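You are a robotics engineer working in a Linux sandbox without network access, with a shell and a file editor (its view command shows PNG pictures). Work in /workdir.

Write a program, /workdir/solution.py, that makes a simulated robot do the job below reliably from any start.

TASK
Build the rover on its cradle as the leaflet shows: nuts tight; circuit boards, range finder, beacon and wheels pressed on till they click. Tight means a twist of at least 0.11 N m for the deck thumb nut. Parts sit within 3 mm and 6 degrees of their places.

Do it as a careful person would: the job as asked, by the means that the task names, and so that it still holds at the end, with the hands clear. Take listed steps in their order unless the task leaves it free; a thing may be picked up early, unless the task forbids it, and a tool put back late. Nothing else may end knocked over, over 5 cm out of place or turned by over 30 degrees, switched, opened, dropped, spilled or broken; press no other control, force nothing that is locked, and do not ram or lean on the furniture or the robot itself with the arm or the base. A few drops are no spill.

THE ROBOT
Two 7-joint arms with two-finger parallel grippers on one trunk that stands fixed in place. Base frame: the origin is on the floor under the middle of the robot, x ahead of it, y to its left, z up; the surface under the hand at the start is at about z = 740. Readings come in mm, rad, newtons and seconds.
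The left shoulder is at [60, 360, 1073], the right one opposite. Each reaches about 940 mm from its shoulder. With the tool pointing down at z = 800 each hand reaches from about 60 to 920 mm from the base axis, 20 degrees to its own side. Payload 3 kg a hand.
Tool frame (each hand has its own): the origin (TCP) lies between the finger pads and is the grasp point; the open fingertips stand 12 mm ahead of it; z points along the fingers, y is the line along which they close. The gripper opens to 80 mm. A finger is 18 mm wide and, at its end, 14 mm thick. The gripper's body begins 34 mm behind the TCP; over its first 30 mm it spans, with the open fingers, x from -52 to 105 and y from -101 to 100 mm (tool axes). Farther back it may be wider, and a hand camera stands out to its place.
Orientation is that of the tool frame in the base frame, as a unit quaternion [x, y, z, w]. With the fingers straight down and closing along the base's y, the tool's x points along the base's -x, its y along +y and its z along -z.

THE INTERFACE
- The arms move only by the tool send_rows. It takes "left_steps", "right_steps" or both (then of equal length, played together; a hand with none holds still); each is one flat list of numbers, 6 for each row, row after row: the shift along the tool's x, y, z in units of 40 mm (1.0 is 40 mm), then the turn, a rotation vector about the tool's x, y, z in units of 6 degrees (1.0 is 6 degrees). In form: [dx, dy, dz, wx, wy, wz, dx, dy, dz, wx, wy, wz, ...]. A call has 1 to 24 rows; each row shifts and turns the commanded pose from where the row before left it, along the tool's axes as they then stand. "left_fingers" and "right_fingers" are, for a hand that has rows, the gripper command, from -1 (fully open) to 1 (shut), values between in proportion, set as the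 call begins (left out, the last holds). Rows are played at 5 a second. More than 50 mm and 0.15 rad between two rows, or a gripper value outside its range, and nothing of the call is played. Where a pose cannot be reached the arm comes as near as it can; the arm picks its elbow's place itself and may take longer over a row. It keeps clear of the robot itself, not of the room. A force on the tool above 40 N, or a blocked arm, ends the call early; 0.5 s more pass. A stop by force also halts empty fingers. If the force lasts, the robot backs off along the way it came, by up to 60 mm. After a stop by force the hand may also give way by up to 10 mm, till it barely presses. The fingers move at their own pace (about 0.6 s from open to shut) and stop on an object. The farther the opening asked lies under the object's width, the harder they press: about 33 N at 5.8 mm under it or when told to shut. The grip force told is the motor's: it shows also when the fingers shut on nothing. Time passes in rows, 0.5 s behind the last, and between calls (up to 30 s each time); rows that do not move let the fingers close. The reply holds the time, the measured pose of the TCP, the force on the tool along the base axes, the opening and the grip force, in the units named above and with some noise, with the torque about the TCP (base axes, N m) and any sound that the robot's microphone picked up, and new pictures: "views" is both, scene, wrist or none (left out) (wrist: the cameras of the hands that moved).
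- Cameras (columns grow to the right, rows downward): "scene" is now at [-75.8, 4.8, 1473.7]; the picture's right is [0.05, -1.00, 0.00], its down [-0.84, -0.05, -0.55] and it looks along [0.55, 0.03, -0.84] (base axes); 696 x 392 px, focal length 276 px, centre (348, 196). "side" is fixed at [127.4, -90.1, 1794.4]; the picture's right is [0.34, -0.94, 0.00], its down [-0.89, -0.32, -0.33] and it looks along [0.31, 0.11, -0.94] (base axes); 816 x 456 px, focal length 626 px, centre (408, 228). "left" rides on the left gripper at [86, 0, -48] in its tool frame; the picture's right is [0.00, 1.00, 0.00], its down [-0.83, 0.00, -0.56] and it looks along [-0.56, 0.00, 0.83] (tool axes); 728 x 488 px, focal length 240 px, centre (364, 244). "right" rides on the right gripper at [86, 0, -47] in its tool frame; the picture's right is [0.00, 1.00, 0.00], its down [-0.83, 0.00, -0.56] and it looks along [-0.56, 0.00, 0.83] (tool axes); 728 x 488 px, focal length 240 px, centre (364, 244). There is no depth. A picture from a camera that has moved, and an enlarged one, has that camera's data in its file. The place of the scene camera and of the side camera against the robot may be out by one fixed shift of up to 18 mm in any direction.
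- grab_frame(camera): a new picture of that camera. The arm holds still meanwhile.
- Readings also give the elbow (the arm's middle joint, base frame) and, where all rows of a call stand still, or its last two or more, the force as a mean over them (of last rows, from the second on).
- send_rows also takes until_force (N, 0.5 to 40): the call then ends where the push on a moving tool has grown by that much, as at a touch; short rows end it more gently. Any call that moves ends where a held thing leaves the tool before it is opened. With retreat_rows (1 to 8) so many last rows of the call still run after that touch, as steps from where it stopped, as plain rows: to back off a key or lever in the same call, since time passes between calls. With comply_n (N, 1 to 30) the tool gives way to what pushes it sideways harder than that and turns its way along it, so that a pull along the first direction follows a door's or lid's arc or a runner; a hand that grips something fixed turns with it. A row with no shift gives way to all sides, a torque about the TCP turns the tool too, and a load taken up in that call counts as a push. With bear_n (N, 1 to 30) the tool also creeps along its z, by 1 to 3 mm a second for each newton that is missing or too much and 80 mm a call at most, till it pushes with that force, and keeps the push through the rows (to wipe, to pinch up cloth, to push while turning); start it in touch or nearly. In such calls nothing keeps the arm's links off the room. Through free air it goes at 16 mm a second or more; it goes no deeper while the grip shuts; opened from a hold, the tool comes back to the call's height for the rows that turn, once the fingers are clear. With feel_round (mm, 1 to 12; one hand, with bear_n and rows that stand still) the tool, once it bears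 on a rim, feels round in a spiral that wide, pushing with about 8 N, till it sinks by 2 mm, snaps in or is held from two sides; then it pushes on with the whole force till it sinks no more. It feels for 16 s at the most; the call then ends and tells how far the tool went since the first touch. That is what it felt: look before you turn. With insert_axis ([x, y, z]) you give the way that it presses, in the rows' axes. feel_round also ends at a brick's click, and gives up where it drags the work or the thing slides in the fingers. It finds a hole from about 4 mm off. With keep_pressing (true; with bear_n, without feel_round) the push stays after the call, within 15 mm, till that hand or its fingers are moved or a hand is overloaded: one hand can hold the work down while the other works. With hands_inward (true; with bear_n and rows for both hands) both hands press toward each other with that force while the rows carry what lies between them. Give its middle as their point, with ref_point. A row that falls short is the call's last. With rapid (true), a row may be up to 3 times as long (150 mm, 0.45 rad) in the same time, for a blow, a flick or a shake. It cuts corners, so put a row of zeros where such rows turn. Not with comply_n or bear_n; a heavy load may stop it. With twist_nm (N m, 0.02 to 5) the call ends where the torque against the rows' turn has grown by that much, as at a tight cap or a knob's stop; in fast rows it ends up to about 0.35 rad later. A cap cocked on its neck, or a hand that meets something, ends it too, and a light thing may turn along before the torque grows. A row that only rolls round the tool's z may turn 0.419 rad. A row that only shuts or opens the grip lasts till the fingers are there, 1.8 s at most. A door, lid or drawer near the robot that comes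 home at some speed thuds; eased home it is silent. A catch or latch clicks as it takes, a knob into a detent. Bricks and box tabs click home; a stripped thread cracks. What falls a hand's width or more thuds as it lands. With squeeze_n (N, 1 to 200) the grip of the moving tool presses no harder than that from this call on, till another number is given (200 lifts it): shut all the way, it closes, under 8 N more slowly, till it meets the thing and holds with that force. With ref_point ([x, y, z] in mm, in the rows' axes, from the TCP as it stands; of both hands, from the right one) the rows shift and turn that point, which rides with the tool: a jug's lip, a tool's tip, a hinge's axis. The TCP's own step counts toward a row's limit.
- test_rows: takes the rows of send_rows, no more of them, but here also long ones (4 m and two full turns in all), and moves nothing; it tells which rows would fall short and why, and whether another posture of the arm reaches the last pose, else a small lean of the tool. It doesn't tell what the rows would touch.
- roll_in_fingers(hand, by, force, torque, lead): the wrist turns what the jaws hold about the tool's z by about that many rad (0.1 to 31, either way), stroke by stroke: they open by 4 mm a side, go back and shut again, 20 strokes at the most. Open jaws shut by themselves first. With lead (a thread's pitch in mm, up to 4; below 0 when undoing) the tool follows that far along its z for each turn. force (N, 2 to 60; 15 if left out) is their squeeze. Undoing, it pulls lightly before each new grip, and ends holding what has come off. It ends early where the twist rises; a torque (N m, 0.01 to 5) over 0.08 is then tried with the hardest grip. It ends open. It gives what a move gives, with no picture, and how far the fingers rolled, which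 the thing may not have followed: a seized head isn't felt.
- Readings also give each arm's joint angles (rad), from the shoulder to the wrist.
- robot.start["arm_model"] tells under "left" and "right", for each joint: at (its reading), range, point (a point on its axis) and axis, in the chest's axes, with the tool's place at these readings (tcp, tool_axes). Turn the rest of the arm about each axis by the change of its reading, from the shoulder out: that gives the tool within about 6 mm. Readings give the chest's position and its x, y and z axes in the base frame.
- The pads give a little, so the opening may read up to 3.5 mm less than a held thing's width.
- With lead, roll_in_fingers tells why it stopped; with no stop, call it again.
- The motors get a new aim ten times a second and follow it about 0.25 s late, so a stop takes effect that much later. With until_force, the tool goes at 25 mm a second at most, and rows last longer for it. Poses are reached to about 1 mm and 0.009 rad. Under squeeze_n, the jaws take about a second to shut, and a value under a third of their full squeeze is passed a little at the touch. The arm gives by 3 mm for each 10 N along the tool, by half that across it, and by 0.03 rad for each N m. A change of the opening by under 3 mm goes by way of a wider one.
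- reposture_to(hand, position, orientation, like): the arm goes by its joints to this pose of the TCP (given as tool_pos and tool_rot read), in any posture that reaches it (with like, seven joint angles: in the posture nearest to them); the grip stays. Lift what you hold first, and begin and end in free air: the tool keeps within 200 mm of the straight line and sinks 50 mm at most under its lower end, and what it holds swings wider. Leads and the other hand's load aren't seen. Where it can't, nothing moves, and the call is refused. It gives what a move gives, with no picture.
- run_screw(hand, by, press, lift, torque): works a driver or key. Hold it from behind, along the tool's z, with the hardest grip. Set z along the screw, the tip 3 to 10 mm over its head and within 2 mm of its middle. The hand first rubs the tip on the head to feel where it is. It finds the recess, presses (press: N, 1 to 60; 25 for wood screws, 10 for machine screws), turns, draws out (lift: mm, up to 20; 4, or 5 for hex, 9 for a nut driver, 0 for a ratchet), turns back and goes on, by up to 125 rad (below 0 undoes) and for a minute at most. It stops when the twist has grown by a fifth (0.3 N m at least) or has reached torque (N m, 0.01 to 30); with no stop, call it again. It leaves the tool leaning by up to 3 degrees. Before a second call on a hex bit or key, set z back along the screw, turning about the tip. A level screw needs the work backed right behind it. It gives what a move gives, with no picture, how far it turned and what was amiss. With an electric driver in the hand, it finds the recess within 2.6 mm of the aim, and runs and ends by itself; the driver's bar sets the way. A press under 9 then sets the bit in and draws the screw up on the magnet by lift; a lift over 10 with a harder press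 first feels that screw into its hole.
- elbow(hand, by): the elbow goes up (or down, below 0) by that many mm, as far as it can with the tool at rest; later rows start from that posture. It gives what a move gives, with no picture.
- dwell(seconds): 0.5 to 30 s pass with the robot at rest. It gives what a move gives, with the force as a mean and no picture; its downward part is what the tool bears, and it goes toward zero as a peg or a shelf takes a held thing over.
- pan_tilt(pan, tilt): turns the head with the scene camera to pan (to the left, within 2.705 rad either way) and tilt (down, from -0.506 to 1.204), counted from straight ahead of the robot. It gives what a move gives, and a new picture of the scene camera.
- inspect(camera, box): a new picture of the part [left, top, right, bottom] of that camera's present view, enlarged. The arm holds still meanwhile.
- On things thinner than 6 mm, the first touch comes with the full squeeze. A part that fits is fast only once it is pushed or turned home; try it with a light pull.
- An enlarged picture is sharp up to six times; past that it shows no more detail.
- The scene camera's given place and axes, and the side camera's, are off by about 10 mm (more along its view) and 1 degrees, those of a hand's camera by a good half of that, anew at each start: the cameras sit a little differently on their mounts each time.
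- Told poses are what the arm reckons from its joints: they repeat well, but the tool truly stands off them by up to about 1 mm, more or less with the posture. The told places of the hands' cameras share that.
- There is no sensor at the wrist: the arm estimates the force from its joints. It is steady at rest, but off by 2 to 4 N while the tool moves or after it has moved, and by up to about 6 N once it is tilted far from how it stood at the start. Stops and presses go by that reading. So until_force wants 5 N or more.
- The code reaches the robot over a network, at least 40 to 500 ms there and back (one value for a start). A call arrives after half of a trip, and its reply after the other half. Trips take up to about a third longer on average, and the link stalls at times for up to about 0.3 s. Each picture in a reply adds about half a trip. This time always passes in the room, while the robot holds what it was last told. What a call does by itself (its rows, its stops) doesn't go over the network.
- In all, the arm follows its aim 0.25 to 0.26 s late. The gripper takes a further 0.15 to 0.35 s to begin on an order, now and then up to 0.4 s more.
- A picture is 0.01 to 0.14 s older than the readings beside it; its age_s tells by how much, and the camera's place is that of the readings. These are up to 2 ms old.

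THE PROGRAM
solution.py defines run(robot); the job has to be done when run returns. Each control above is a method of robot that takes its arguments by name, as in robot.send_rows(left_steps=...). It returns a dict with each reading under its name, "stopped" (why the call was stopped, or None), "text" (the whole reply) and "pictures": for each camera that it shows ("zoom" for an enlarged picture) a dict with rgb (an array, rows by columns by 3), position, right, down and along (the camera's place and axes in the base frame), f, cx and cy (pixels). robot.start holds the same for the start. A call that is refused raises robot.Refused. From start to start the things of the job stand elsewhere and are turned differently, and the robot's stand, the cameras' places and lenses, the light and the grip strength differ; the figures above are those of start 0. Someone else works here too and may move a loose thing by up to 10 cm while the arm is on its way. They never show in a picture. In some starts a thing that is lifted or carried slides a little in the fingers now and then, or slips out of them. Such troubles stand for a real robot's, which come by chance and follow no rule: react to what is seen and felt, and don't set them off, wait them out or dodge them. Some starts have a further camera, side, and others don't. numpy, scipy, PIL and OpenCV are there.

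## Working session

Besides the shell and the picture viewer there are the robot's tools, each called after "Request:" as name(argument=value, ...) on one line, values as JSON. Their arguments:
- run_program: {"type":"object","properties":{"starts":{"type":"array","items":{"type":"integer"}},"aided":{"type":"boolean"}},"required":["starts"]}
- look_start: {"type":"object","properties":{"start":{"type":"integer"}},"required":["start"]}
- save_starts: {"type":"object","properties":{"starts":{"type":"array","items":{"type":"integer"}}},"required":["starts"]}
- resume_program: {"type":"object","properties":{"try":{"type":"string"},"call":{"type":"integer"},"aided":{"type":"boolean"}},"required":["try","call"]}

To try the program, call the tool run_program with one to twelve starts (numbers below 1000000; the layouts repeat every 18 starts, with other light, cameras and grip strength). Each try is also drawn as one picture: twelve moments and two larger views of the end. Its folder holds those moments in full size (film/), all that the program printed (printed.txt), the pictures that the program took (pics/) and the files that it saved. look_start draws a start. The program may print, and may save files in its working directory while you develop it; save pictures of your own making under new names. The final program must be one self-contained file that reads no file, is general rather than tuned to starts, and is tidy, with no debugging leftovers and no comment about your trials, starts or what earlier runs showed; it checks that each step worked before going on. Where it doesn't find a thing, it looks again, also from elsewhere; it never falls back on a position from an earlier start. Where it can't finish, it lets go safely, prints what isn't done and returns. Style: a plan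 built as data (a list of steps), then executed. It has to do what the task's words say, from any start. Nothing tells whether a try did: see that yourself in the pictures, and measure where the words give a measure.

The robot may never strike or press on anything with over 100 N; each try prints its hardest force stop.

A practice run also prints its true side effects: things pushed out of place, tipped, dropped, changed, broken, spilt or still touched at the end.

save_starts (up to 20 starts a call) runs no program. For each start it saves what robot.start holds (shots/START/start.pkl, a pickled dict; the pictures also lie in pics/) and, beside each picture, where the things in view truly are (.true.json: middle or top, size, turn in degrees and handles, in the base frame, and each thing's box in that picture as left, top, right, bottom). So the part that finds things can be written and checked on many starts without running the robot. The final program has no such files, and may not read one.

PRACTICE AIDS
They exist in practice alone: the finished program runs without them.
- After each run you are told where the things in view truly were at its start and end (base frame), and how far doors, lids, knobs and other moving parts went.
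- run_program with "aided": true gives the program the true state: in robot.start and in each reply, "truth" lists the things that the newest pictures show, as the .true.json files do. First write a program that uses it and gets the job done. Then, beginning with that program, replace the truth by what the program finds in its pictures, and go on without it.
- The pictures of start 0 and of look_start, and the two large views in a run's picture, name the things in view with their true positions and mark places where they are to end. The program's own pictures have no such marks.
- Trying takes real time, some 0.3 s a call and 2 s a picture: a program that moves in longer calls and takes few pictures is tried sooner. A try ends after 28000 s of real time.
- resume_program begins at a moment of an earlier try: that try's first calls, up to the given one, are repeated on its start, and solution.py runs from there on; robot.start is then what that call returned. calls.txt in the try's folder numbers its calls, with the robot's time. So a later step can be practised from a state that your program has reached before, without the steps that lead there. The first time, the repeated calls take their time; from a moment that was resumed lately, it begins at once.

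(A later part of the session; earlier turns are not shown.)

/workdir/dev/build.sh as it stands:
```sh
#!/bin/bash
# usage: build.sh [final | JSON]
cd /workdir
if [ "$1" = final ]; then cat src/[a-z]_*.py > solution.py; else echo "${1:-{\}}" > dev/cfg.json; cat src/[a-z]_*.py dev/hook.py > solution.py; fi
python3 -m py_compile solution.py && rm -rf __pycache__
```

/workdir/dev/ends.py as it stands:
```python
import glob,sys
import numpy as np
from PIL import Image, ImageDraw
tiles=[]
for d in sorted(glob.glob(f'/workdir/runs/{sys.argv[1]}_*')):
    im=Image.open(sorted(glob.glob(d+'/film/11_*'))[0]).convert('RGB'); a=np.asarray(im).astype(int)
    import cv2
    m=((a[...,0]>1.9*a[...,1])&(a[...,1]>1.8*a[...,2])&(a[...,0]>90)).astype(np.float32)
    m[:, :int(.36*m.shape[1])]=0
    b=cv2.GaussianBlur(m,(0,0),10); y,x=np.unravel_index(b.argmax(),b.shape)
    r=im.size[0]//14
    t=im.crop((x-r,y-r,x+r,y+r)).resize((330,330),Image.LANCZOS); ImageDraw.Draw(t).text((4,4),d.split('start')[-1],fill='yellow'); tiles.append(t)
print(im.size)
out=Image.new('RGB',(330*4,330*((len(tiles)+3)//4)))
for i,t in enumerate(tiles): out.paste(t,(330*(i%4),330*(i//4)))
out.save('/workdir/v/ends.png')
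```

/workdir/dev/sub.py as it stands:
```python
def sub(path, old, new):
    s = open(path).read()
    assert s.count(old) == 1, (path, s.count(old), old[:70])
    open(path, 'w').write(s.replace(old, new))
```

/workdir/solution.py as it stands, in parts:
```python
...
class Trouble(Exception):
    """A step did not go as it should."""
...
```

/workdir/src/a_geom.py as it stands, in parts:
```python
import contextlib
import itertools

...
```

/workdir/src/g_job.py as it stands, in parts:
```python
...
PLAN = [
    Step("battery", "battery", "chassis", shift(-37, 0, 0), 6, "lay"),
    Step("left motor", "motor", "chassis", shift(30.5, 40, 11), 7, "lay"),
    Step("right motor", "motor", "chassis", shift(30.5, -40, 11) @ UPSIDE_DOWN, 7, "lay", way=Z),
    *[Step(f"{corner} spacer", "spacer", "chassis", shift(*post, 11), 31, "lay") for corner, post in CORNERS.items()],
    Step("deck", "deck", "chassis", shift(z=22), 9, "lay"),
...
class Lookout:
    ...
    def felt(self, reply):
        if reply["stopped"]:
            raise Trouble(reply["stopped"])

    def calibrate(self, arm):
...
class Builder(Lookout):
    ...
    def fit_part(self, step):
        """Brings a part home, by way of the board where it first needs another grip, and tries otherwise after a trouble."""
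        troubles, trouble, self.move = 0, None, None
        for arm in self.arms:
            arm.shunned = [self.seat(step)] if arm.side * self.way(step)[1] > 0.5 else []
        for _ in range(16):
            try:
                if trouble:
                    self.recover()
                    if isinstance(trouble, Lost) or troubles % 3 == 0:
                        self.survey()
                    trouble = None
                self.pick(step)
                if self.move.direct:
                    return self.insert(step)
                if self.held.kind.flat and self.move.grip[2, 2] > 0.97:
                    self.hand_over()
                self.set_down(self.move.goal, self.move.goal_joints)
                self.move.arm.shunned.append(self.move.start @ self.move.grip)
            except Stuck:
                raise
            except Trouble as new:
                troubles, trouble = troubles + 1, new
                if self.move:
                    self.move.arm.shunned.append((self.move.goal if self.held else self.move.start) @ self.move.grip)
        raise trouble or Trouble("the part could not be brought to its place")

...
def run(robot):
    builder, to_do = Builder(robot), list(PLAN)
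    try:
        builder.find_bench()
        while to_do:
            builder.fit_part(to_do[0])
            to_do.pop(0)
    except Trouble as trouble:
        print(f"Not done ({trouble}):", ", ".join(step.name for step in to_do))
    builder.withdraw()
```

View /workdir/v/ends.png

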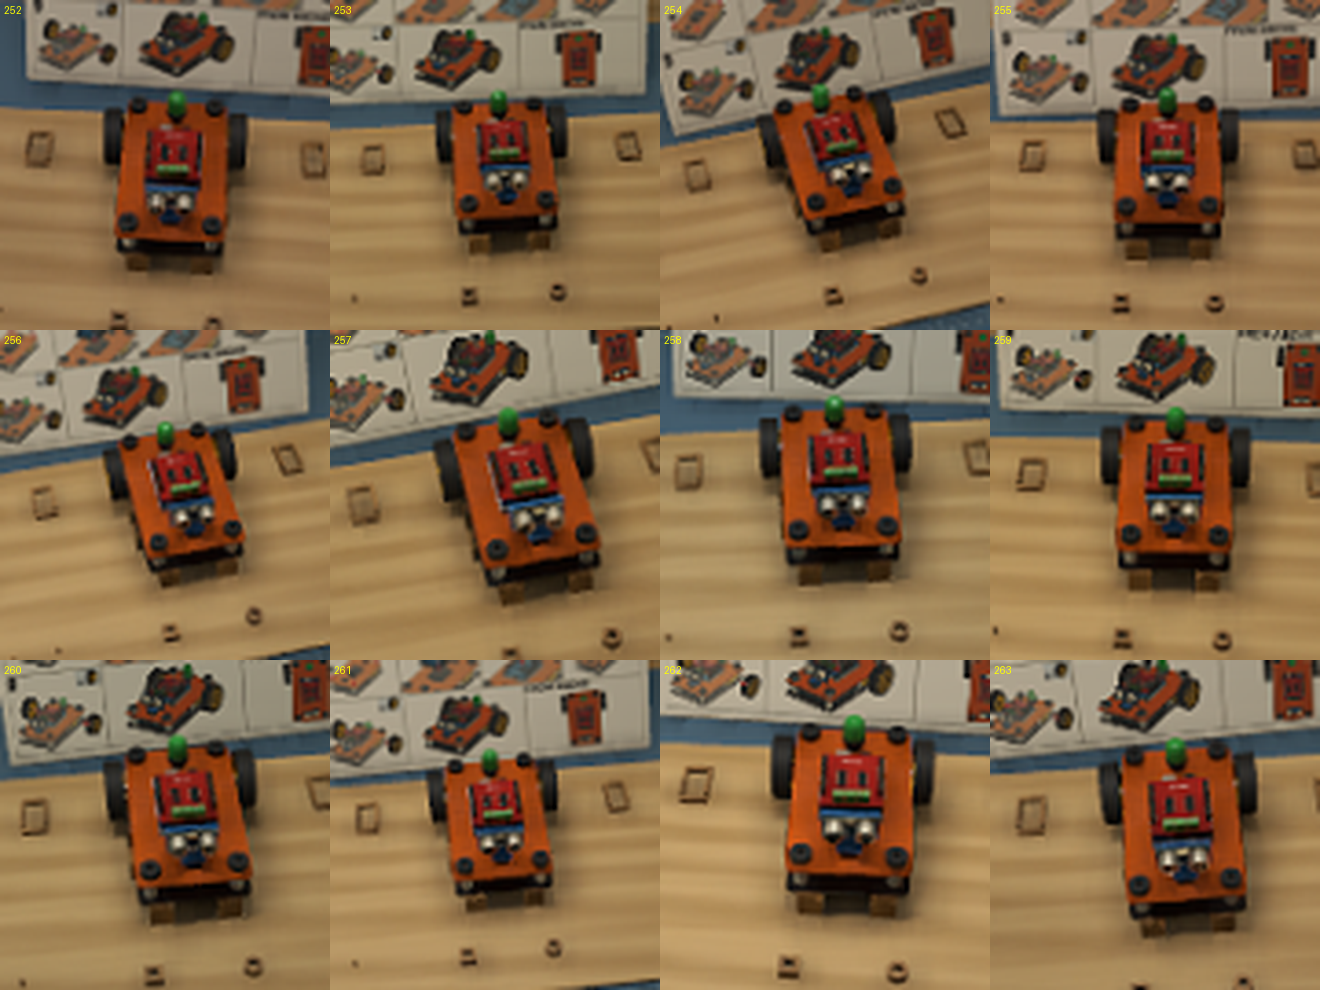

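```bash
cd /workdir; cat src/c_parts.py; awk 'length>140 {print FILENAME": "FNR": "$0}' src/*.py
```

```text
# ----------------------------------------------------------------------------
# The kit and the hand. Parts are drawn as they stand in the finished rover:
# x to its rear, z up, the origin in the middle of the underside.
# ----------------------------------------------------------------------------

SIDES = (1, -1)
POSTS = [(76, 40), (76, -40), (-76, 40), (-76, -40)]


def pocket(x, y, height):
    """The four chamfered walls of a pocket on the chassis."""
    (x0, x1), (y0, y1) = sorted(x), sorted(y)

    def ring(inset):
        return np.array([(x0 + inset, y0 + inset), (x1 - inset, y0 + inset),
                         (x1 - inset, y1 - inset), (x0 + inset, y1 - inset)])

    return [loft("black", [([ring(0)[k - 1], ring(0)[k], ring(wall)[k], ring(wall)[k - 1]], z)
                           for wall, z in ((3, 0), (3, height - 2.5), (1.9, height))], 2) for k in range(4)]


def can(material, x, radius, half_width):
    """A length of the motor's round body with its two flats."""
    arc = np.linspace(-1, 1, 7) * np.arcsin(half_width / radius)
    outline = radius * np.array([(np.cos(t), np.sin(t)) for t in np.r_[arc + np.pi / 2, arc - np.pi / 2]])
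    return loft(material, [(outline, end) for end in x], 0)


CHASSIS = Shape(
    [block("black", (-88, 88), (-53, 53), (-3.6, 0), radius=6.5)]
    + pocket((-59.5, -14.5), (-38.5, 38.5), 6)
    + [wall for s in SIDES for wall in pocket((-5.5, 66.5), (27 * s, 53 * s), 7)]
    + [rod("metal", post, [(0, 2.4), (28.7, 2.4), (31, 1.5)], sides=12) for post in POSTS])

BATTERY = Shape([
    block("blue", (-19, 19), (-35, 35), (0, 19), radius=4, bevel=2),
    block("white", (-13, 13), (-28, 28), (18.9, 19.05))])

MOTOR = Shape([
    block("yellow", (-4.5, 32), (-9.5, 9.5), (-11, 11), radius=1, bevel=0.9),
    can("yellow", (-12.5, -4), 11, 7.85), can("metal", (-27.6, -12.5), 10.5, 7.5), can("black", (-31.6, -27.6), 10.5, 7.5),
    rod("white", (0, 20.5), [(9.5, 3.5), (15.5, 3.5)], axis=1, sides=16),
    rod("white", (0, 20.5), [(15.5, 2.7), (22.7, 2.7), (23.5, 2)], axis=1, sides=16)])

SPACER = Shape([
    rod("white", (0, 0), [(-11, 6), (11, 6)]),
    rod("hole", (0, 0), [(-11.03, 3.5), (11.03, 3.5)], sides=16)])

DECK = Shape(
    [block("orange", (-88, 88), (-53, 53), (0, 3), radius=6.3),
     block("black", (-24, 24), (-18, 18), (3, 13)),
     rod("black", (66, 0), [(3, 8), (11, 8)]),
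     block("black", (-74, -58), (-8, 8), (3, 11))]
    + [rod("hole", post, [(2.9, 2.75), (3.02, 2.75)], sides=12) for post in POSTS])

NUT = Shape([
    rod("black", (0, 0), [(0, 6), (3, 6)]),
    rod("black", (0, 0), [(3, 9), (4, 9.7), (11, 9.7), (12, 9)]),
    rod("hole", (0, 0), [(-0.03, 2.8), (12.03, 2.8)], sides=16)])

CONTROLLER = Shape(
    [block("shade", (-35, 35), (-28, 28), (0, 7.6)),
     block("metal", (-25.5, 25.5), (-19.5, 19.5), (-0.03, 1)),
     block("blue", (-34.2, 34.2), (-27, 27), (7.6, 9.3)),
     block("metal", (19.1, 35), (3.1, 14.8), (9.3, 16.7)),
     block("black", (21.5, 34.5), (-15.1, -7), (9.3, 16.8)),
     block("black", (-14, 9.8), (-8, 0), (9.3, 10.8))]
    + [block("black", (-25.9, 17.8), (22.2 * s, 26.6 * s), (9.3, 17.7)) for s in SIDES])

SHIELD = Shape(
    [block("red", (-31, 31), (-27, 27), (6, 7.6)),
     block("green", (-29.7, -22.3), (-15.4, 15.4), (7.6, 16.8))]
    + [block("black", (-21, 21), (22.1 * s, 26.9 * s), (7.6, 16)) for s in SIDES]
    + [block("black", (-9.5, 9.5), (5.5 * s, 12.5 * s), (7.6, 9.2)) for s in SIDES])

FINDER = Shape(
    [block("blue", (-4, 4), (-4, 4), (0, 7)),
     block("blue", (-8, 8), (-10.8, 10.8), (7, 11)),
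     block("blue", (4, 8), (-24, 24), (11, 41), axis=0, radius=0.6, bevel=0.5),
     block("black", (1, 2.5), (-22.6, 22.6), (18.8, 39.3))]
    + [rod("metal", (13 * s, 29), [(-11, 8), (1, 8)], axis=0) for s in SIDES]
    + [rod("black", (13 * s, 29), [(-11.05, 6.3), (-10, 6.3)], axis=0, sides=16) for s in SIDES])

BEACON = Shape([
    rod("black", (0, 0), [(0, 3), (8.2, 3)], sides=12),
    rod("black", (0, 0), [(8.2, 11), (13.7, 11)]),
    rod("green", (0, 0), [(13.7, 9.7)] + [(25.6 + 9.6 * np.sin(t), 9.8 * np.cos(t)) for t in np.radians(range(0, 81, 16))])])

WHEEL = Shape([
    rod("black", (0, 0), [(-9, 28.3), (-7.8, 29.6), (7.8, 29.6), (9, 28.3)], sides=32),
    rod("yellow", (0, 0), [(-9.05, 23), (9.05, 23)], sides=32)])

TABLE_HEIGHT, CRADLE_HEIGHT = 740.0, 32.0
BOARD_TOP, MAT_TOP = -28.0, -36.0
TABLE = Shape([
    block("wood", (-200, 120), (-340, 340), (MAT_TOP, BOARD_TOP), radius=8),
    block("mat", (-225, 320), (-690, 640), (MAT_TOP - 2, MAT_TOP))])
FIXTURES = Shape(placed(shift(z=BOARD_TOP), (
    [block("wood", (-161, -143), (35, 54), (0, 12)), rod("wood", (-152, -45), [(0, 9), (12, 9)], sides=12)]
    + [rod("wood", (-145, y), [(0, 2), (8, 2)], sides=8) for y in (162, 208, 254, 300)]
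    + [block("wood", (x - 3, x + 3), (219, 305), (0, 10)) for x in (-40, 60)]
    + [block("wood", x, (53 * s, 57 * s), (0, 28)) for x in ((-35, -14), (4, 19)) for s in SIDES]
    + [block("wood", (-92, 92), (-42, 42), (0, 24.4))]
    + [block("wood", (42, 78), (150 * s + 9.5 * t, 150 * s + 13.5 * t), (0, 9.4)) for s in SIDES for t in SIDES]
    + [block("wood", (60 + 18 * t, 60 + 24 * t), (137 * s, 163 * s), (0, 5)) for s in SIDES for t in SIDES])))
LABEL = Shape([block("white", (-195.5, -179), (-330, -256), (BOARD_TOP - 2, BOARD_TOP - 1))])
CLOTHS = Shape([
    rod("shade", centre, [(MAT_TOP, radius), (MAT_TOP + 25, radius - 10), (MAT_TOP + 50, radius - 45)], sides=12)
    for centre, radius in (((140, 500), 108), ((340, 490), 115), ((180, -465), 88), ((155, -590), 100))])
ROOM = Shape([
    block("shade", (540, 640), (-850, 800), (MAT_TOP, 900)), block("shade", (-400, 640), (-850, -675), (MAT_TOP, 900)),
    block("shade", (-240, 640), (640, 800), (MAT_TOP, 200)), block("wood", (-240, 640), (-850, 800), (-80, MAT_TOP))])
LEAFLET = Shape([loft("shade", [([(-x, -210), (x, -210), (x, 210), (-x, 210)], z) for x, z in ((151, 0), (1, 263))], 2)])


def finger_solids():
    pad = [(-4.7, -8.7), (9.2, -8.7), (11.4, -7.7), (12.4, -5.5), (12.4, 5.5), (11.4, 7.7), (9.2, 8.7), (-4.7, 8.7)]

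    def section(half, y0, y1):
        return [(-half, y0), (half, y0), (half, y1), (-half, y1)]

    return [loft("black", [(pad, 0), (pad, 9.5)], 1),
            loft("metal", [(pad, 9.5), (pad, 14.4)], 1),
            loft("metal", [(section(10.5, 17.8, 25.3), -22.5), (section(8.7, 8.1, 15.8), -4.7)], 2),
            block("metal", (-10.5, 10.5), (11.6, 25.3), (-40, -22.5))]


FINGER = Shape(finger_solids())
PALM = Shape([loft("white", [([(-x, -103), (x, -103), (x, 103), (-x, 103)], z) for x, z in ((32, -112), (21, -36))], 2)])
HAND = Shape(
    PALM.solids
    + [block("black", (-52, -28), (-17, 17), (-84, -45)),
       block("black", (20, 80), (-6, 6), (-98, -68)),
       block("white", (-35, 75), (-100, 100), (-150, -108)),
       rod("white", (0, 0), [(-270, 55), (-112, 50)], sides=8)]
    + placed(shift(90, 0, -66) @ turn(Y, -34), [block("black", (-16, 16), (-16, 16), (-15, 15))]))
MOUNT = frame((85.7, 0, -47.5), Rotation.from_euler("xyz", (-34.2, 0, 90), degrees=True).as_matrix())


def finger_poses(opening):
    return [turn(Z, angle) @ shift(y=opening / 2) for angle in (0, 180)]
src/f_plan.py: 69:         cost = 0.3 * (2 - close).clip(0) + np.dot([0.8, 0.5, 0.4, 0.3], np.less(wider, 0.6)) + 0.2 * (6 - easy).clip(0, 10) + 0.4 * (roomy < 10)
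```

```bash
cd /workdir; python3 - <<'E'
import ast,re,collections
src=open('solution.py').read(); t=ast.parse(src)
words=collections.Counter(re.findall(r'[A-Za-z_]\w*',src))
for n in ast.walk(t):
    if isinstance(n,(ast.FunctionDef,ast.ClassDef)) and words[n.name]<2: print('unused def',n.name)
    if isinstance(n,ast.FunctionDef):
        loads={x.id for x in ast.walk(n) if isinstance(x,ast.Name) and isinstance(x.ctx,ast.Load)}
        stores={x.id for x in ast.walk(n) if isinstance(x,ast.Name) and isinstance(x.ctx,ast.Store)}|{a.arg for a in n.args.args}
        u=stores-loads-{'_','self'}
        if u: print('unused local',n.name,u)
for n in t.body:
    if isinstance(n,ast.Assign):
        for x in ast.walk(n):
            if isinstance(x,ast.Name) and isinstance(x.ctx,ast.Store) and words[x.id]<2: print('unused const',x.id)
st={x.attr for x in ast.walk(t) if isinstance(x,ast.Attribute) and isinstance(x.ctx,ast.Store)}
ld={x.attr for x in ast.walk(t) if isinstance(x,ast.Attribute) and isinstance(x.ctx,ast.Load)}
print('attrs never read',st-ld)
E
grep -n "#" solution.py | grep -v "# ---" | cut -c1-170
```

```text
attrs never read set()
11:# Frames and solids (mm and degrees; a pose is a 4 x 4 matrix)
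193:# Pictures and the fitting of shapes to them
196:# For each material: the scatter of its hue, and its colours from shade to glare. Wood and mat lead with their usual one.
445:# The kit and the hand. Parts are drawn as they stand in the finished rover:
446:# x to its rear, z up, the origin in the middle of the underside.
588:# Finding things
877:# The arms
1054:# Choosing grips and paths
1243:# The job
```

```bash
cd /workdir; python3 - <<'E'
exec(open('dev/sub.py').read())
sub('src/a_geom.py','import contextlib\n','''"""Builds the rover on its cradle.

PLAN lists the leaflet's steps. Each part is found by fitting its shape to the pictures of the hands' cameras, gripped
(first turned over or stood up, where it lies badly), lined up with its seat by sight and brought home by touch. A step
counts as done only once a click, the nut's twist or a picture says so.
"""

import contextlib
''')
sub('src/f_plan.py','''        cost = 0.3 * (2 - close).clip(0) + np.dot([0.8, 0.5, 0.4, 0.3], np.less(wider, 0.6)) + 0.2 * (6 - easy).clip(0, 10) + 0.4 * (roomy < 10)
''','''        cost = (0.3 * (2 - close).clip(0) + np.dot([0.8, 0.5, 0.4, 0.3], np.less(wider, 0.6))
                + 0.2 * (6 - easy).clip(0, 10) + 0.4 * (roomy < 10))
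''')
sub('src/g_job.py','''            raise Trouble(reply["stopped"])
''','''            raise Trouble(reply["stopped"].split(";")[0])
''')
sub('src/g_job.py','''                troubles, trouble = troubles + 1, new
''','''                print(f"{step.name}: {new}")
                troubles, trouble = troubles + 1, new
''')
sub('src/g_job.py','''    except Trouble as trouble:
        print(f"Not done''','''    except Exception as trouble:
        print(f"Not done''')
E
dev/build.sh final; diff dev/final_v1.py solution.py; cp solution.py dev/final_v2.py
```

```text
0a1,7
> """Builds the rover on its cradle.
> 
> PLAN lists the leaflet's steps. Each part is found by fitting its shape to the pictures of the hands' cameras, gripped
> (first turned over or stood up, where it lies badly), lined up with its seat by sight and brought home by touch. A step
> counts as done only once a click, the nut's twist or a picture says so.
> """
> 
1119c1126,1127
<         cost = 0.3 * (2 - close).clip(0) + np.dot([0.8, 0.5, 0.4, 0.3], np.less(wider, 0.6)) + 0.2 * (6 - easy).clip(0, 10) + 0.4 * (roomy < 10)
---
>         cost = (0.3 * (2 - close).clip(0) + np.dot([0.8, 0.5, 0.4, 0.3], np.less(wider, 0.6))
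>                 + 0.2 * (6 - easy).clip(0, 10) + 0.4 * (roomy < 10))
1333c1341
<             raise Trouble(reply["stopped"])
---
>             raise Trouble(reply["stopped"].split(";")[0])
1754a1763
>                 print(f"{step.name}: {new}")
1777c1786
<     except Trouble as trouble:
---
>     except Exception as trouble:
```

Request:
run_program(starts=[264,265,266,267,268,269,270,271,272,273,274,275])

```text
start 264: the program ran to its end; ended at 1381 s after 462 calls; force stops 0; side effects: none; picture: runs/033_start264/film.png
truly, at the start (base frame, mm): gear motor middle [481.0, 106.0, 759.0], turned 76.0 degrees; gear motor middle [482.0, -205.0, 759.0], turned 103.0 degrees; battery pack middle [622.0, -265.0, 757.0], turned -131.0 degrees; deck spacer middle [405.0, -2.0, 759.0], turned 85.0 degrees; deck spacer middle [413.0, 90.0, 759.0], turned 161.0 degrees; deck spacer middle [303.0, 205.0, 751.0], turned -122.0 degrees; deck spacer middle [640.0, 127.0, 759.0], turned -28.0 degrees; rover deck middle [540.0, 212.0, 764.0], turned -90.0 degrees; deck thumb nut middle [611.0, 36.0, 754.0], turned 60.0 degrees; deck thumb nut middle [433.0, -479.0, 746.0], turned -171.0 degrees; deck thumb nut middle [425.0, -403.0, 750.0], turned 6.0 degrees; deck thumb nut middle [329.0, -456.0, 746.0], turned 167.0 degrees; rover controller middle [372.0, -163.0, 757.0], turned -68.0 degrees; motor shield middle [636.0, -375.0, 756.0], turned 28.0 degrees; range finder middle [313.0, -39.0, 761.0], turned -124.0 degrees; rover beacon middle [423.0, -261.0, 765.0], turned 37.0 degrees
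truly, at the end (base frame, mm): gear motor middle [557.0, -5.0, 787.0], turned 91.0 degrees; gear motor middle [558.0, -98.0, 787.0], turned 90.0 degrees; battery pack middle [490.0, -52.0, 785.0], turned -89.0 degrees; deck spacer middle [603.0, -91.0, 787.0], turned 91.0 degrees; deck spacer middle [450.0, -12.0, 787.0], turned 136.0 degrees; deck spacer middle [451.0, -93.0, 787.0], turned 118.0 degrees; deck spacer middle [603.0, -12.0, 787.0], turned -45.0 degrees; rover deck middle [526.0, -52.0, 805.0], turned -89.0 degrees; deck thumb nut middle [603.0, -11.0, 807.0], turned 28.0 degrees; deck thumb nut middle [603.0, -91.0, 807.0], turned -153.0 degrees; deck thumb nut middle [451.0, -12.0, 807.0], turned 10.0 degrees; deck thumb nut middle [451.0, -92.0, 807.0], turned -169.0 degrees; rover controller middle [526.0, -52.0, 816.0], turned -89.0 degrees; motor shield middle [522.0, -52.0, 828.0], turned -89.0 degrees; range finder middle [459.0, -53.0, 823.0], turned -90.0 degrees; rover beacon middle [592.0, -51.0, 819.0], turned 52.0 degrees

start 265: the program ran to its end; ended at 1511 s after 517 calls; force stops 0; side effects: none; picture: runs/033_start265/film.png
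truly, at the start (base frame, mm): gear motor middle [481.0, 156.0, 759.0], turned 73.0 degrees; gear motor middle [482.0, -155.0, 759.0], turned 106.0 degrees; battery pack middle [656.0, -286.0, 757.0], turned 22.0 degrees; deck spacer middle [447.0, 367.0, 751.0], turned -67.0 degrees; deck spacer middle [424.0, 297.0, 759.0], turned 123.0 degrees; deck spacer middle [398.0, 131.0, 759.0], turned 151.0 degrees; deck spacer middle [342.0, 156.0, 759.0], turned 123.0 degrees; rover deck middle [611.0, 299.0, 761.0], turned -87.0 degrees; deck thumb nut middle [321.0, 103.0, 748.0], turned 160.0 degrees; deck thumb nut middle [547.0, 86.0, 754.0], turned 157.0 degrees; deck thumb nut middle [332.0, -196.0, 754.0], turned -171.0 degrees; deck thumb nut middle [347.0, -266.0, 754.0], turned -90.0 degrees; rover controller middle [398.0, -432.0, 749.0], turned 18.0 degrees; motor shield middle [490.0, -348.0, 755.0], turned -23.0 degrees; range finder middle [481.0, -263.0, 769.0], turned 134.0 degrees; rover beacon middle [467.0, 240.0, 765.0], turned -167.0 degrees
truly, at the end (base frame, mm): gear motor middle [558.0, 45.0, 787.0], turned 90.0 degrees; gear motor middle [557.0, -49.0, 787.0], turned 89.0 degrees; battery pack middle [490.0, -2.0, 785.0], turned -90.0 degrees; deck spacer middle [451.0, -42.0, 787.0], turned -109.0 degrees; deck spacer middle [451.0, 38.0, 787.0], turned 93.0 degrees; deck spacer middle [603.0, 37.0, 787.0], turned 150.0 degrees; deck spacer middle [603.0, -42.0, 787.0], turned 120.0 degrees; rover deck middle [527.0, -3.0, 805.0], turned -90.0 degrees; deck thumb nut middle [451.0, 38.0, 807.0], turned -5.0 degrees; deck thumb nut middle [603.0, 37.0, 807.0], turned 114.0 degrees; deck thumb nut middle [603.0, -43.0, 807.0], turned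 126.0 degrees; deck thumb nut middle [451.0, -42.0, 807.0], turned -114.0 degrees; rover controller middle [527.0, -3.0, 816.0], turned -90.0 degrees; motor shield middle [523.0, -3.0, 828.0], turned -90.0 degrees; range finder middle [460.0, -2.0, 823.0], turned -91.0 degrees; rover beacon middle [593.0, -3.0, 819.0], turned 148.0 degrees
battery: the part has moved
front left nut: stopped (left hand): the held thing left the tool
front left nut: the part is not where it was

start 266: the program ran to its end; ended at 1404 s after 456 calls; force stops 0; side effects: none; picture: runs/033_start266/film.png
truly, at the start (base frame, mm): gear motor middle [631.0, 6.0, 759.0], turned 83.0 degrees; gear motor middle [632.0, -305.0, 759.0], turned 97.0 degrees; battery pack middle [723.0, -374.0, 757.0], turned -80.0 degrees; deck spacer middle [544.0, 220.0, 751.0], turned 177.0 degrees; deck spacer middle [548.0, 38.0, 759.0], turned 39.0 degrees; deck spacer middle [572.0, -44.0, 759.0], turned -74.0 degrees; deck spacer middle [464.0, -49.0, 751.0], turned 123.0 degrees; rover deck middle [690.0, 112.0, 764.0], turned -90.0 degrees; deck thumb nut middle [586.0, -262.0, 754.0], turned 162.0 degrees; deck thumb nut middle [460.0, -135.0, 746.0], turned -86.0 degrees; deck thumb nut middle [634.0, -244.0, 754.0], turned 126.0 degrees; deck thumb nut middle [811.0, -404.0, 750.0], turned 83.0 degrees; rover controller middle [566.0, -576.0, 749.0], turned -114.0 degrees; motor shield middle [563.0, -375.0, 757.0], turned -26.0 degrees; range finder middle [487.0, 116.0, 769.0], turned -98.0 degrees; rover beacon middle [757.0, -54.0, 765.0], turned -121.0 degrees
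truly, at the end (base frame, mm): gear motor middle [709.0, -103.0, 787.0], turned 91.0 degrees; gear motor middle [710.0, -197.0, 787.0], turned 90.0 degrees; battery pack middle [642.0, -150.0, 785.0], turned -89.0 degrees; deck spacer middle [604.0, -191.0, 787.0], turned 159.0 degrees; deck spacer middle [756.0, -189.0, 787.0], turned 42.0 degrees; deck spacer middle [754.0, -109.0, 787.0], turned -53.0 degrees; deck spacer middle [602.0, -110.0, 787.0], turned 93.0 degrees; rover deck middle [679.0, -149.0, 805.0], turned -89.0 degrees; deck thumb nut middle [756.0, -189.0, 807.0], turned 151.0 degrees; deck thumb nut middle [603.0, -111.0, 807.0], turned -154.0 degrees; deck thumb nut middle [755.0, -109.0, 807.0], turned 103.0 degrees; deck thumb nut middle [604.0, -191.0, 807.0], turned -168.0 degrees; rover controller middle [679.0, -149.0, 816.0], turned -89.0 degrees; motor shield middle [675.0, -150.0, 828.0], turned -89.0 degrees; range finder middle [612.0, -150.0, 823.0], turned -89.0 degrees; rover beacon middle [745.0, -149.0, 819.0], turned -159.0 degrees

start 267: the program ran to its end; ended at 1344 s after 464 calls; force stops 0; side effects: none; picture: runs/033_start267/film.png
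truly, at the start (base frame, mm): gear motor middle [531.0, 156.0, 759.0], turned 91.0 degrees; gear motor middle [532.0, -155.0, 759.0], turned 90.0 degrees; battery pack middle [497.0, -388.0, 749.0], turned -171.0 degrees; deck spacer middle [389.0, 327.0, 759.0], turned 47.0 degrees; deck spacer middle [474.0, 259.0, 759.0], turned 134.0 degrees; deck spacer middle [646.0, 77.0, 759.0], turned -180.0 degrees; deck spacer middle [689.0, 107.0, 759.0], turned 161.0 degrees; rover deck middle [590.0, 262.0, 764.0], turned -90.0 degrees; deck thumb nut middle [553.0, -79.0, 754.0], turned 11.0 degrees; deck thumb nut middle [442.0, -100.0, 754.0], turned 114.0 degrees; deck thumb nut middle [610.0, -102.0, 754.0], turned 104.0 degrees; deck thumb nut middle [611.0, -194.0, 754.0], turned 95.0 degrees; rover controller middle [386.0, -226.0, 757.0], turned 10.0 degrees; motor shield middle [569.0, -261.0, 757.0], turned -131.0 degrees; range finder middle [358.0, -12.0, 749.0], turned -124.0 degrees; rover beacon middle [499.0, -206.0, 765.0], turned 52.0 degrees
truly, at the end (base frame, mm): gear motor middle [610.0, 46.0, 787.0], turned 91.0 degrees; gear motor middle [610.0, -48.0, 787.0], turned 90.0 degrees; battery pack middle [543.0, -2.0, 785.0], turned -89.0 degrees; deck spacer middle [504.0, -41.0, 787.0], turned 92.0 degrees; deck spacer middle [503.0, 38.0, 787.0], turned 119.0 degrees; deck spacer middle [655.0, 40.0, 787.0], turned 103.0 degrees; deck spacer middle [656.0, -41.0, 787.0], turned 173.0 degrees; rover deck middle [580.0, -1.0, 805.0], turned -89.0 degrees; deck thumb nut middle [656.0, -41.0, 807.0], turned -27.0 degrees; deck thumb nut middle [504.0, 38.0, 807.0], turned 85.0 degrees; deck thumb nut middle [656.0, 39.0, 807.0], turned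 83.0 degrees; deck thumb nut middle [504.0, -42.0, 807.0], turned 83.0 degrees; rover controller middle [580.0, -1.0, 816.0], turned -89.0 degrees; motor shield middle [576.0, -1.0, 828.0], turned -89.0 degrees; range finder middle [513.0, -2.0, 823.0], turned -90.0 degrees; rover beacon middle [646.0, -1.0, 819.0], turned 62.0 degrees

start 268: the program ran to its end; ended at 1414 s after 483 calls; force stops 0; side effects: none; picture: runs/033_start268/film.png
truly, at the start (base frame, mm): gear motor middle [531.0, 106.0, 759.0], turned 90.0 degrees; gear motor middle [532.0, -205.0, 759.0], turned 91.0 degrees; battery pack middle [559.0, -278.0, 757.0], turned 143.0 degrees; deck spacer middle [349.0, 205.0, 751.0], turned -130.0 degrees; deck spacer middle [386.0, -101.0, 759.0], turned -72.0 degrees; deck spacer middle [713.0, 32.0, 746.0], turned -103.0 degrees; deck spacer middle [550.0, 66.0, 759.0], turned -58.0 degrees; rover deck middle [590.0, 212.0, 764.0], turned -90.0 degrees; deck thumb nut middle [372.0, 1.0, 748.0], turned -153.0 degrees; deck thumb nut middle [642.0, -403.0, 750.0], turned -113.0 degrees; deck thumb nut middle [457.0, -32.0, 754.0], turned -70.0 degrees; deck thumb nut middle [390.0, -181.0, 754.0], turned -67.0 degrees; rover controller middle [412.0, -251.0, 757.0], turned 141.0 degrees; motor shield middle [466.0, -503.0, 749.0], turned -112.0 degrees; range finder middle [636.0, -142.0, 769.0], turned 81.0 degrees; rover beacon middle [450.0, 57.0, 765.0], turned 0.0 degrees
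truly, at the end (base frame, mm): gear motor middle [614.0, -3.0, 787.0], turned 90.0 degrees; gear motor middle [613.0, -96.0, 787.0], turned 90.0 degrees; battery pack middle [546.0, -50.0, 785.0], turned -90.0 degrees; deck spacer middle [507.0, -10.0, 787.0], turned -138.0 degrees; deck spacer middle [659.0, -89.0, 787.0], turned -90.0 degrees; deck spacer middle [507.0, -90.0, 787.0], turned -91.0 degrees; deck spacer middle [659.0, -9.0, 787.0], turned -48.0 degrees; rover deck middle [583.0, -49.0, 805.0], turned -90.0 degrees; deck thumb nut middle [507.0, -10.0, 807.0], turned -156.0 degrees; deck thumb nut middle [507.0, -90.0, 807.0], turned 174.0 degrees; deck thumb nut middle [659.0, -9.0, 807.0], turned -111.0 degrees; deck thumb nut middle [659.0, -89.0, 807.0], turned -112.0 degrees; rover controller middle [583.0, -49.0, 816.0], turned -90.0 degrees; motor shield middle [579.0, -49.0, 828.0], turned -90.0 degrees; range finder middle [516.0, -50.0, 823.0], turned -90.0 degrees; rover beacon middle [649.0, -49.0, 819.0], turned -31.0 degrees

start 269: the program ran to its end; ended at 1465 s after 441 calls; force stops 0; side effects: none; picture: runs/033_start269/film.png
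truly, at the start (base frame, mm): gear motor middle [581.0, 6.0, 759.0], turned 87.0 degrees; gear motor middle [582.0, -305.0, 759.0], turned 93.0 degrees; battery pack middle [611.0, -383.0, 757.0], turned 8.0 degrees; deck spacer middle [555.0, -59.0, 759.0], turned 138.0 degrees; deck spacer middle [474.0, 13.0, 759.0], turned 92.0 degrees; deck spacer middle [404.0, -173.0, 751.0], turned 93.0 degrees; deck spacer middle [417.0, 164.0, 751.0], turned -23.0 degrees; rover deck middle [640.0, 112.0, 764.0], turned -90.0 degrees; deck thumb nut middle [605.0, -246.0, 754.0], turned 131.0 degrees; deck thumb nut middle [502.0, -439.0, 754.0], turned -2.0 degrees; deck thumb nut middle [679.0, -244.0, 754.0], turned 101.0 degrees; deck thumb nut middle [488.0, -519.0, 746.0], turned -57.0 degrees; rover controller middle [647.0, -541.0, 749.0], turned 0.0 degrees; motor shield middle [424.0, -273.0, 753.0], turned 178.0 degrees; range finder middle [464.0, 189.0, 769.0], turned 64.0 degrees; rover beacon middle [652.0, -42.0, 765.0], turned 130.0 degrees
truly, at the end (base frame, mm): gear motor middle [657.0, -109.0, 787.0], turned 90.0 degrees; gear motor middle [656.0, -203.0, 787.0], turned 89.0 degrees; battery pack middle [589.0, -155.0, 785.0], turned -90.0 degrees; deck spacer middle [702.0, -116.0, 787.0], turned 83.0 degrees; deck spacer middle [550.0, -115.0, 787.0], turned 47.0 degrees; deck spacer middle [701.0, -196.0, 787.0], turned 76.0 degrees; deck spacer middle [550.0, -195.0, 787.0], turned 13.0 degrees; rover deck middle [626.0, -155.0, 805.0], turned -91.0 degrees; deck thumb nut middle [701.0, -196.0, 807.0], turned 91.0 degrees; deck thumb nut middle [550.0, -115.0, 807.0], turned -3.0 degrees; deck thumb nut middle [702.0, -116.0, 807.0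], turned 68.0 degrees; deck thumb nut middle [549.0, -195.0, 807.0], turned -59.0 degrees; rover controller middle [626.0, -155.0, 816.0], turned -91.0 degrees; motor shield middle [622.0, -155.0, 828.0], turned -91.0 degrees; range finder middle [558.0, -154.0, 823.0], turned -91.0 degrees; rover beacon middle [692.0, -156.0, 819.0], turned -168.0 degrees
right motor: the part has moved

start 270: the program ran to its end; ended at 1458 s after 491 calls; force stops 0; side effects: none; picture: runs/033_start270/film.png
truly, at the start (base frame, mm): gear motor middle [431.0, 156.0, 759.0], turned 87.0 degrees; gear motor middle [432.0, -155.0, 759.0], turned 93.0 degrees; battery pack middle [477.0, -234.0, 757.0], turned 169.0 degrees; deck spacer middle [319.0, 352.0, 746.0], turned -175.0 degrees; deck spacer middle [380.0, 305.0, 759.0], turned -37.0 degrees; deck spacer middle [322.0, 301.0, 759.0], turned -17.0 degrees; deck spacer middle [598.0, 347.0, 751.0], turned -179.0 degrees; rover deck middle [490.0, 262.0, 764.0], turned -90.0 degrees; deck thumb nut middle [492.0, -102.0, 754.0], turned 12.0 degrees; deck thumb nut middle [253.0, -28.0, 746.0], turned -141.0 degrees; deck thumb nut middle [576.0, -353.0, 750.0], turned -9.0 degrees; deck thumb nut middle [351.0, -89.0, 754.0], turned -149.0 degrees; rover controller middle [433.0, -436.0, 749.0], turned 55.0 degrees; motor shield middle [287.0, -134.0, 753.0], turned 159.0 degrees; range finder middle [272.0, 366.0, 761.0], turned -135.0 degrees; rover beacon middle [395.0, 97.0, 765.0], turned -116.0 degrees
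truly, at the end (base frame, mm): gear motor middle [511.0, 45.0, 787.0], turned 90.0 degrees; gear motor middle [510.0, -49.0, 787.0], turned 89.0 degrees; battery pack middle [444.0, -2.0, 785.0], turned -90.0 degrees; deck spacer middle [404.0, -41.0, 787.0], turned -15.0 degrees; deck spacer middle [556.0, -43.0, 787.0], turned -42.0 degrees; deck spacer middle [405.0, 38.0, 787.0], turned -45.0 degrees; deck spacer middle [557.0, 37.0, 787.0], turned 133.0 degrees; rover deck middle [481.0, -2.0, 805.0], turned -91.0 degrees; deck thumb nut middle [557.0, 37.0, 807.0], turned -19.0 degrees; deck thumb nut middle [405.0, 38.0, 807.0], turned 160.0 degrees; deck thumb nut middle [404.0, -42.0, 807.0], turned -160.0 degrees; deck thumb nut middle [556.0, -43.0, 807.0], turned 159.0 degrees; rover controller middle [481.0, -2.0, 816.0], turned -90.0 degrees; motor shield middle [477.0, -2.0, 828.0], turned -90.0 degrees; range finder middle [413.0, -1.0, 823.0], turned -90.0 degrees; rover beacon middle [547.0, -3.0, 819.0], turned -118.0 degrees

start 271: the program ran to its end; ended at 1358 s after 435 calls; force stops 0; side effects: none; picture: runs/033_start271/film.png
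truly, at the start (base frame, mm): gear motor middle [631.0, 106.0, 759.0], turned 88.0 degrees; gear motor middle [632.0, -205.0, 759.0], turned 92.0 degrees; battery pack middle [677.0, -257.0, 757.0], turned 5.0 degrees; deck spacer middle [488.0, 329.0, 751.0], turned 58.0 degrees; deck spacer middle [544.0, 101.0, 759.0], turned 86.0 degrees; deck spacer middle [812.0, 8.0, 751.0], turned -31.0 degrees; deck spacer middle [463.0, -101.0, 751.0], turned 118.0 degrees; rover deck middle [690.0, 212.0, 764.0], turned -90.0 degrees; deck thumb nut middle [633.0, -428.0, 746.0], turned -167.0 degrees; deck thumb nut middle [747.0, -260.0, 754.0], turned -85.0 degrees; deck thumb nut middle [482.0, -210.0, 754.0], turned 129.0 degrees; deck thumb nut middle [483.0, -285.0, 754.0], turned -24.0 degrees; rover controller middle [552.0, -465.0, 749.0], turned -81.0 degrees; motor shield middle [533.0, -95.0, 759.0], turned 179.0 degrees; range finder middle [586.0, 43.0, 769.0], turned 95.0 degrees; rover beacon middle [553.0, 210.0, 765.0], turned 86.0 degrees
truly, at the end (base frame, mm): gear motor middle [710.0, -4.0, 787.0], turned 91.0 degrees; gear motor middle [711.0, -97.0, 787.0], turned 90.0 degrees; battery pack middle [643.0, -51.0, 785.0], turned -90.0 degrees; deck spacer middle [604.0, -92.0, 787.0], turned 22.0 degrees; deck spacer middle [756.0, -91.0, 787.0], turned 88.0 degrees; deck spacer middle [755.0, -11.0, 787.0], turned -1.0 degrees; deck spacer middle [603.0, -11.0, 787.0], turned 91.0 degrees; rover deck middle [679.0, -51.0, 805.0], turned -90.0 degrees; deck thumb nut middle [604.0, -91.0, 807.0], turned -172.0 degrees; deck thumb nut middle [755.0, -10.0, 807.0], turned -95.0 degrees; deck thumb nut middle [756.0, -90.0, 807.0], turned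 98.0 degrees; deck thumb nut middle [603.0, -11.0, 807.0], turned -29.0 degrees; rover controller middle [679.0, -51.0, 816.0], turned -89.0 degrees; motor shield middle [675.0, -51.0, 828.0], turned -89.0 degrees; range finder middle [612.0, -52.0, 823.0], turned -89.0 degrees; rover beacon middle [745.0, -51.0, 819.0], turned 72.0 degrees

start 272: the program ran to its end; ended at 1462 s after 443 calls; force stops 0; side effects: none; picture: runs/033_start272/film.png
truly, at the start (base frame, mm): gear motor middle [581.0, 6.0, 759.0], turned 78.0 degrees; gear motor middle [582.0, -305.0, 759.0], turned 102.0 degrees; battery pack middle [757.0, -468.0, 756.0], turned 146.0 degrees; deck spacer middle [684.0, 236.0, 751.0], turned -134.0 degrees; deck spacer middle [407.0, -180.0, 751.0], turned -4.0 degrees; deck spacer middle [552.0, -260.0, 759.0], turned -118.0 degrees; deck spacer middle [400.0, -2.0, 751.0], turned -156.0 degrees; rover deck middle [640.0, 112.0, 764.0], turned -90.0 degrees; deck thumb nut middle [535.0, -398.0, 754.0], turned 115.0 degrees; deck thumb nut middle [403.0, -97.0, 746.0], turned -98.0 degrees; deck thumb nut middle [432.0, -426.0, 754.0], turned -174.0 degrees; deck thumb nut middle [589.0, -401.0, 754.0], turned 166.0 degrees; rover controller middle [488.0, -561.0, 749.0], turned -139.0 degrees; motor shield middle [649.0, -505.0, 753.0], turned 79.0 degrees; range finder middle [505.0, 87.0, 757.0], turned -146.0 degrees; rover beacon middle [432.0, -244.0, 765.0], turned 0.0 degrees
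truly, at the end (base frame, mm): gear motor middle [660.0, -104.0, 787.0], turned 90.0 degrees; gear motor middle [660.0, -198.0, 787.0], turned 90.0 degrees; battery pack middle [592.0, -152.0, 785.0], turned -90.0 degrees; deck spacer middle [554.0, -193.0, 787.0], turned -177.0 degrees; deck spacer middle [705.0, -192.0, 787.0], turned -21.0 degrees; deck spacer middle [705.0, -111.0, 787.0], turned -152.0 degrees; deck spacer middle [553.0, -112.0, 787.0], turned 177.0 degrees; rover deck middle [629.0, -152.0, 805.0], turned -90.0 degrees; deck thumb nut middle [553.0, -112.0, 807.0], turned 116.0 degrees; deck thumb nut middle [705.0, -111.0, 807.0], turned -141.0 degrees; deck thumb nut middle [553.0, -192.0, 807.0], turned 173.0 degrees; deck thumb nut middle [705.0, -191.0, 807.0], turned 145.0 degrees; rover controller middle [629.0, -152.0, 816.0], turned -90.0 degrees; motor shield middle [625.0, -152.0, 828.0], turned -90.0 degrees; range finder middle [562.0, -152.0, 823.0], turned -90.0 degrees; rover beacon middle [695.0, -151.0, 819.0], turned 1.0 degrees

start 273: the program ran to its end; ended at 1506 s after 496 calls; force stops 0; side effects: none; picture: runs/033_start273/film.png
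truly, at the start (base frame, mm): gear motor middle [632.0, 156.0, 759.0], turned 84.0 degrees; gear motor middle [632.0, -156.0, 759.0], turned 97.0 degrees; battery pack middle [717.0, -383.0, 749.0], turned 11.0 degrees; deck spacer middle [458.0, 175.0, 751.0], turned 81.0 degrees; deck spacer middle [497.0, 297.0, 759.0], turned 10.0 degrees; deck spacer middle [602.0, 352.0, 746.0], turned 2.0 degrees; deck spacer middle [482.0, -9.0, 759.0], turned 50.0 degrees; rover deck middle [752.0, 305.0, 763.0], turned 103.0 degrees; deck thumb nut middle [623.0, -385.0, 746.0], turned 156.0 degrees; deck thumb nut middle [462.0, -242.0, 746.0], turned -20.0 degrees; deck thumb nut middle [835.0, -287.0, 746.0], turned -155.0 degrees; deck thumb nut middle [626.0, -200.0, 754.0], turned -59.0 degrees; rover controller middle [743.0, -222.0, 757.0], turned -21.0 degrees; motor shield middle [474.0, -298.0, 755.0], turned -84.0 degrees; range finder middle [531.0, -69.0, 769.0], turned 163.0 degrees; rover beacon middle [499.0, -168.0, 765.0], turned 28.0 degrees
truly, at the end (base frame, mm): gear motor middle [711.0, 46.0, 787.0], turned 90.0 degrees; gear motor middle [711.0, -48.0, 787.0], turned 89.0 degrees; battery pack middle [644.0, -1.0, 785.0], turned -90.0 degrees; deck spacer middle [757.0, -40.0, 787.0], turned 59.0 degrees; deck spacer middle [605.0, 39.0, 787.0], turned -19.0 degrees; deck spacer middle [604.0, -41.0, 787.0], turned -39.0 degrees; deck spacer middle [756.0, 40.0, 787.0], turned 71.0 degrees; rover deck middle [680.0, 0.0, 805.0], turned -90.0 degrees; deck thumb nut middle [604.0, 39.0, 807.0], turned 162.0 degrees; deck thumb nut middle [757.0, -40.0, 807.0], turned -54.0 degrees; deck thumb nut middle [756.0, 40.0, 807.0], turned -167.0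 degrees; deck thumb nut middle [605.0, -41.0, 807.0], turned -112.0 degrees; rover controller middle [680.0, 0.0, 816.0], turned -89.0 degrees; motor shield middle [676.0, -1.0, 828.0], turned -89.0 degrees; range finder middle [613.0, -1.0, 823.0], turned -90.0 degrees; rover beacon middle [746.0, 0.0, 819.0], turned 52.0 degrees
left motor: the part has moved
beacon: stopped (right hand): the held thing left the tool

start 274: the program ran to its end; ended at 1522 s after 447 calls; force stops 0; side effects: none; picture: runs/033_start274/film.png
truly, at the start (base frame, mm): gear motor middle [481.0, 6.0, 759.0], turned 83.0 degrees; gear motor middle [482.0, -305.0, 759.0], turned 96.0 degrees; battery pack middle [592.0, -455.0, 757.0], turned -19.0 degrees; deck spacer middle [312.0, -12.0, 751.0], turned 93.0 degrees; deck spacer middle [356.0, 7.0, 759.0], turned -85.0 degrees; deck spacer middle [319.0, -209.0, 751.0], turned 112.0 degrees; deck spacer middle [483.0, -44.0, 759.0], turned -62.0 degrees; rover deck middle [615.0, 146.0, 761.0], turned 96.0 degrees; deck thumb nut middle [407.0, -257.0, 754.0], turned 39.0 degrees; deck thumb nut middle [451.0, -578.0, 746.0], turned 168.0 degrees; deck thumb nut middle [609.0, -243.0, 754.0], turned -158.0 degrees; deck thumb nut middle [550.0, -230.0, 754.0], turned -21.0 degrees; rover controller middle [340.0, -396.0, 757.0], turned -22.0 degrees; motor shield middle [457.0, -508.0, 753.0], turned 160.0 degrees; range finder middle [402.0, -56.0, 769.0], turned -175.0 degrees; rover beacon middle [347.0, 46.0, 765.0], turned 98.0 degrees
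truly, at the end (base frame, mm): gear motor middle [560.0, -104.0, 787.0], turned 91.0 degrees; gear motor middle [562.0, -199.0, 787.0], turned 90.0 degrees; battery pack middle [493.0, -152.0, 785.0], turned -89.0 degrees; deck spacer middle [455.0, -192.0, 787.0], turned -10.0 degrees; deck spacer middle [454.0, -112.0, 787.0], turned -107.0 degrees; deck spacer middle [606.0, -190.0, 787.0], turned 107.0 degrees; deck spacer middle [605.0, -110.0, 787.0], turned -99.0 degrees; rover deck middle [530.0, -151.0, 805.0], turned -90.0 degrees; deck thumb nut middle [607.0, -191.0, 807.0], turned 13.0 degrees; deck thumb nut middle [454.0, -112.0, 807.0], turned -157.0 degrees; deck thumb nut middle [455.0, -192.0, 807.0], turned -89.0 degrees; deck thumb nut middle [606.0, -111.0, 807.0], turned -48.0 degrees; rover controller middle [530.0, -151.0, 816.0], turned -90.0 degrees; motor shield middle [526.0, -151.0, 828.0], turned -89.0 degrees; range finder middle [463.0, -152.0, 823.0], turned -90.0 degrees; rover beacon middle [596.0, -151.0, 819.0], turned 57.0 degrees

start 275: the program ran to its end; ended at 1447 s after 470 calls; force stops 0; side effects: none; picture: runs/033_start275/film.png
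truly, at the start (base frame, mm): gear motor middle [531.0, 6.0, 759.0], turned 77.0 degrees; gear motor middle [532.0, -305.0, 759.0], turned 103.0 degrees; battery pack middle [720.0, -442.0, 754.0], turned 84.0 degrees; deck spacer middle [373.0, 129.0, 751.0], turned -26.0 degrees; deck spacer middle [417.0, -16.0, 759.0], turned -30.0 degrees; deck spacer middle [517.0, 127.0, 759.0], turned -98.0 degrees; deck spacer middle [542.0, 232.0, 751.0], turned 127.0 degrees; rover deck middle [628.0, 146.0, 764.0], turned -91.0 degrees; deck thumb nut middle [411.0, -257.0, 754.0], turned -18.0 degrees; deck thumb nut middle [511.0, -424.0, 754.0], turned 155.0 degrees; deck thumb nut middle [570.0, -511.0, 746.0], turned -38.0 degrees; deck thumb nut middle [394.0, -437.0, 754.0], turned -172.0 degrees; rover controller middle [545.0, -607.0, 749.0], turned 25.0 degrees; motor shield middle [575.0, -381.0, 757.0], turned 4.0 degrees; range finder middle [450.0, 243.0, 761.0], turned 14.0 degrees; rover beacon middle [657.0, -339.0, 765.0], turned -41.0 degrees
truly, at the end (base frame, mm): gear motor middle [606.0, -107.0, 787.0], turned 91.0 degrees; gear motor middle [607.0, -201.0, 787.0], turned 90.0 degrees; battery pack middle [539.0, -154.0, 785.0], turned -89.0 degrees; deck spacer middle [499.0, -115.0, 787.0], turned -55.0 degrees; deck spacer middle [651.0, -113.0, 787.0], turned -45.0 degrees; deck spacer middle [653.0, -193.0, 787.0], turned -88.0 degrees; deck spacer middle [501.0, -195.0, 787.0], turned 88.0 degrees; rover deck middle [576.0, -154.0, 805.0], turned -90.0 degrees; deck thumb nut middle [652.0, -113.0, 807.0], turned -49.0 degrees; deck thumb nut middle [653.0, -193.0, 807.0], turned 149.0 degrees; deck thumb nut middle [501.0, -195.0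, 807.0], turned -36.0 degrees; deck thumb nut middle [500.0, -115.0, 807.0], turned -170.0 degrees; rover controller middle [576.0, -154.0, 816.0], turned -89.0 degrees; motor shield middle [572.0, -154.0, 828.0], turned -89.0 degrees; range finder middle [509.0, -154.0, 823.0], turned -90.0 degrees; rover beacon middle [642.0, -153.0, 819.0], turned -14.0 degrees
range finder: stopped (left hand): the held thing left the tool
range finder: the part has moved
```

```bash
cd /workdir; python3 dev/ends.py 033; cmp solution.py dev/final_v2.py && echo same
```

```text
(640, 400)
same
```

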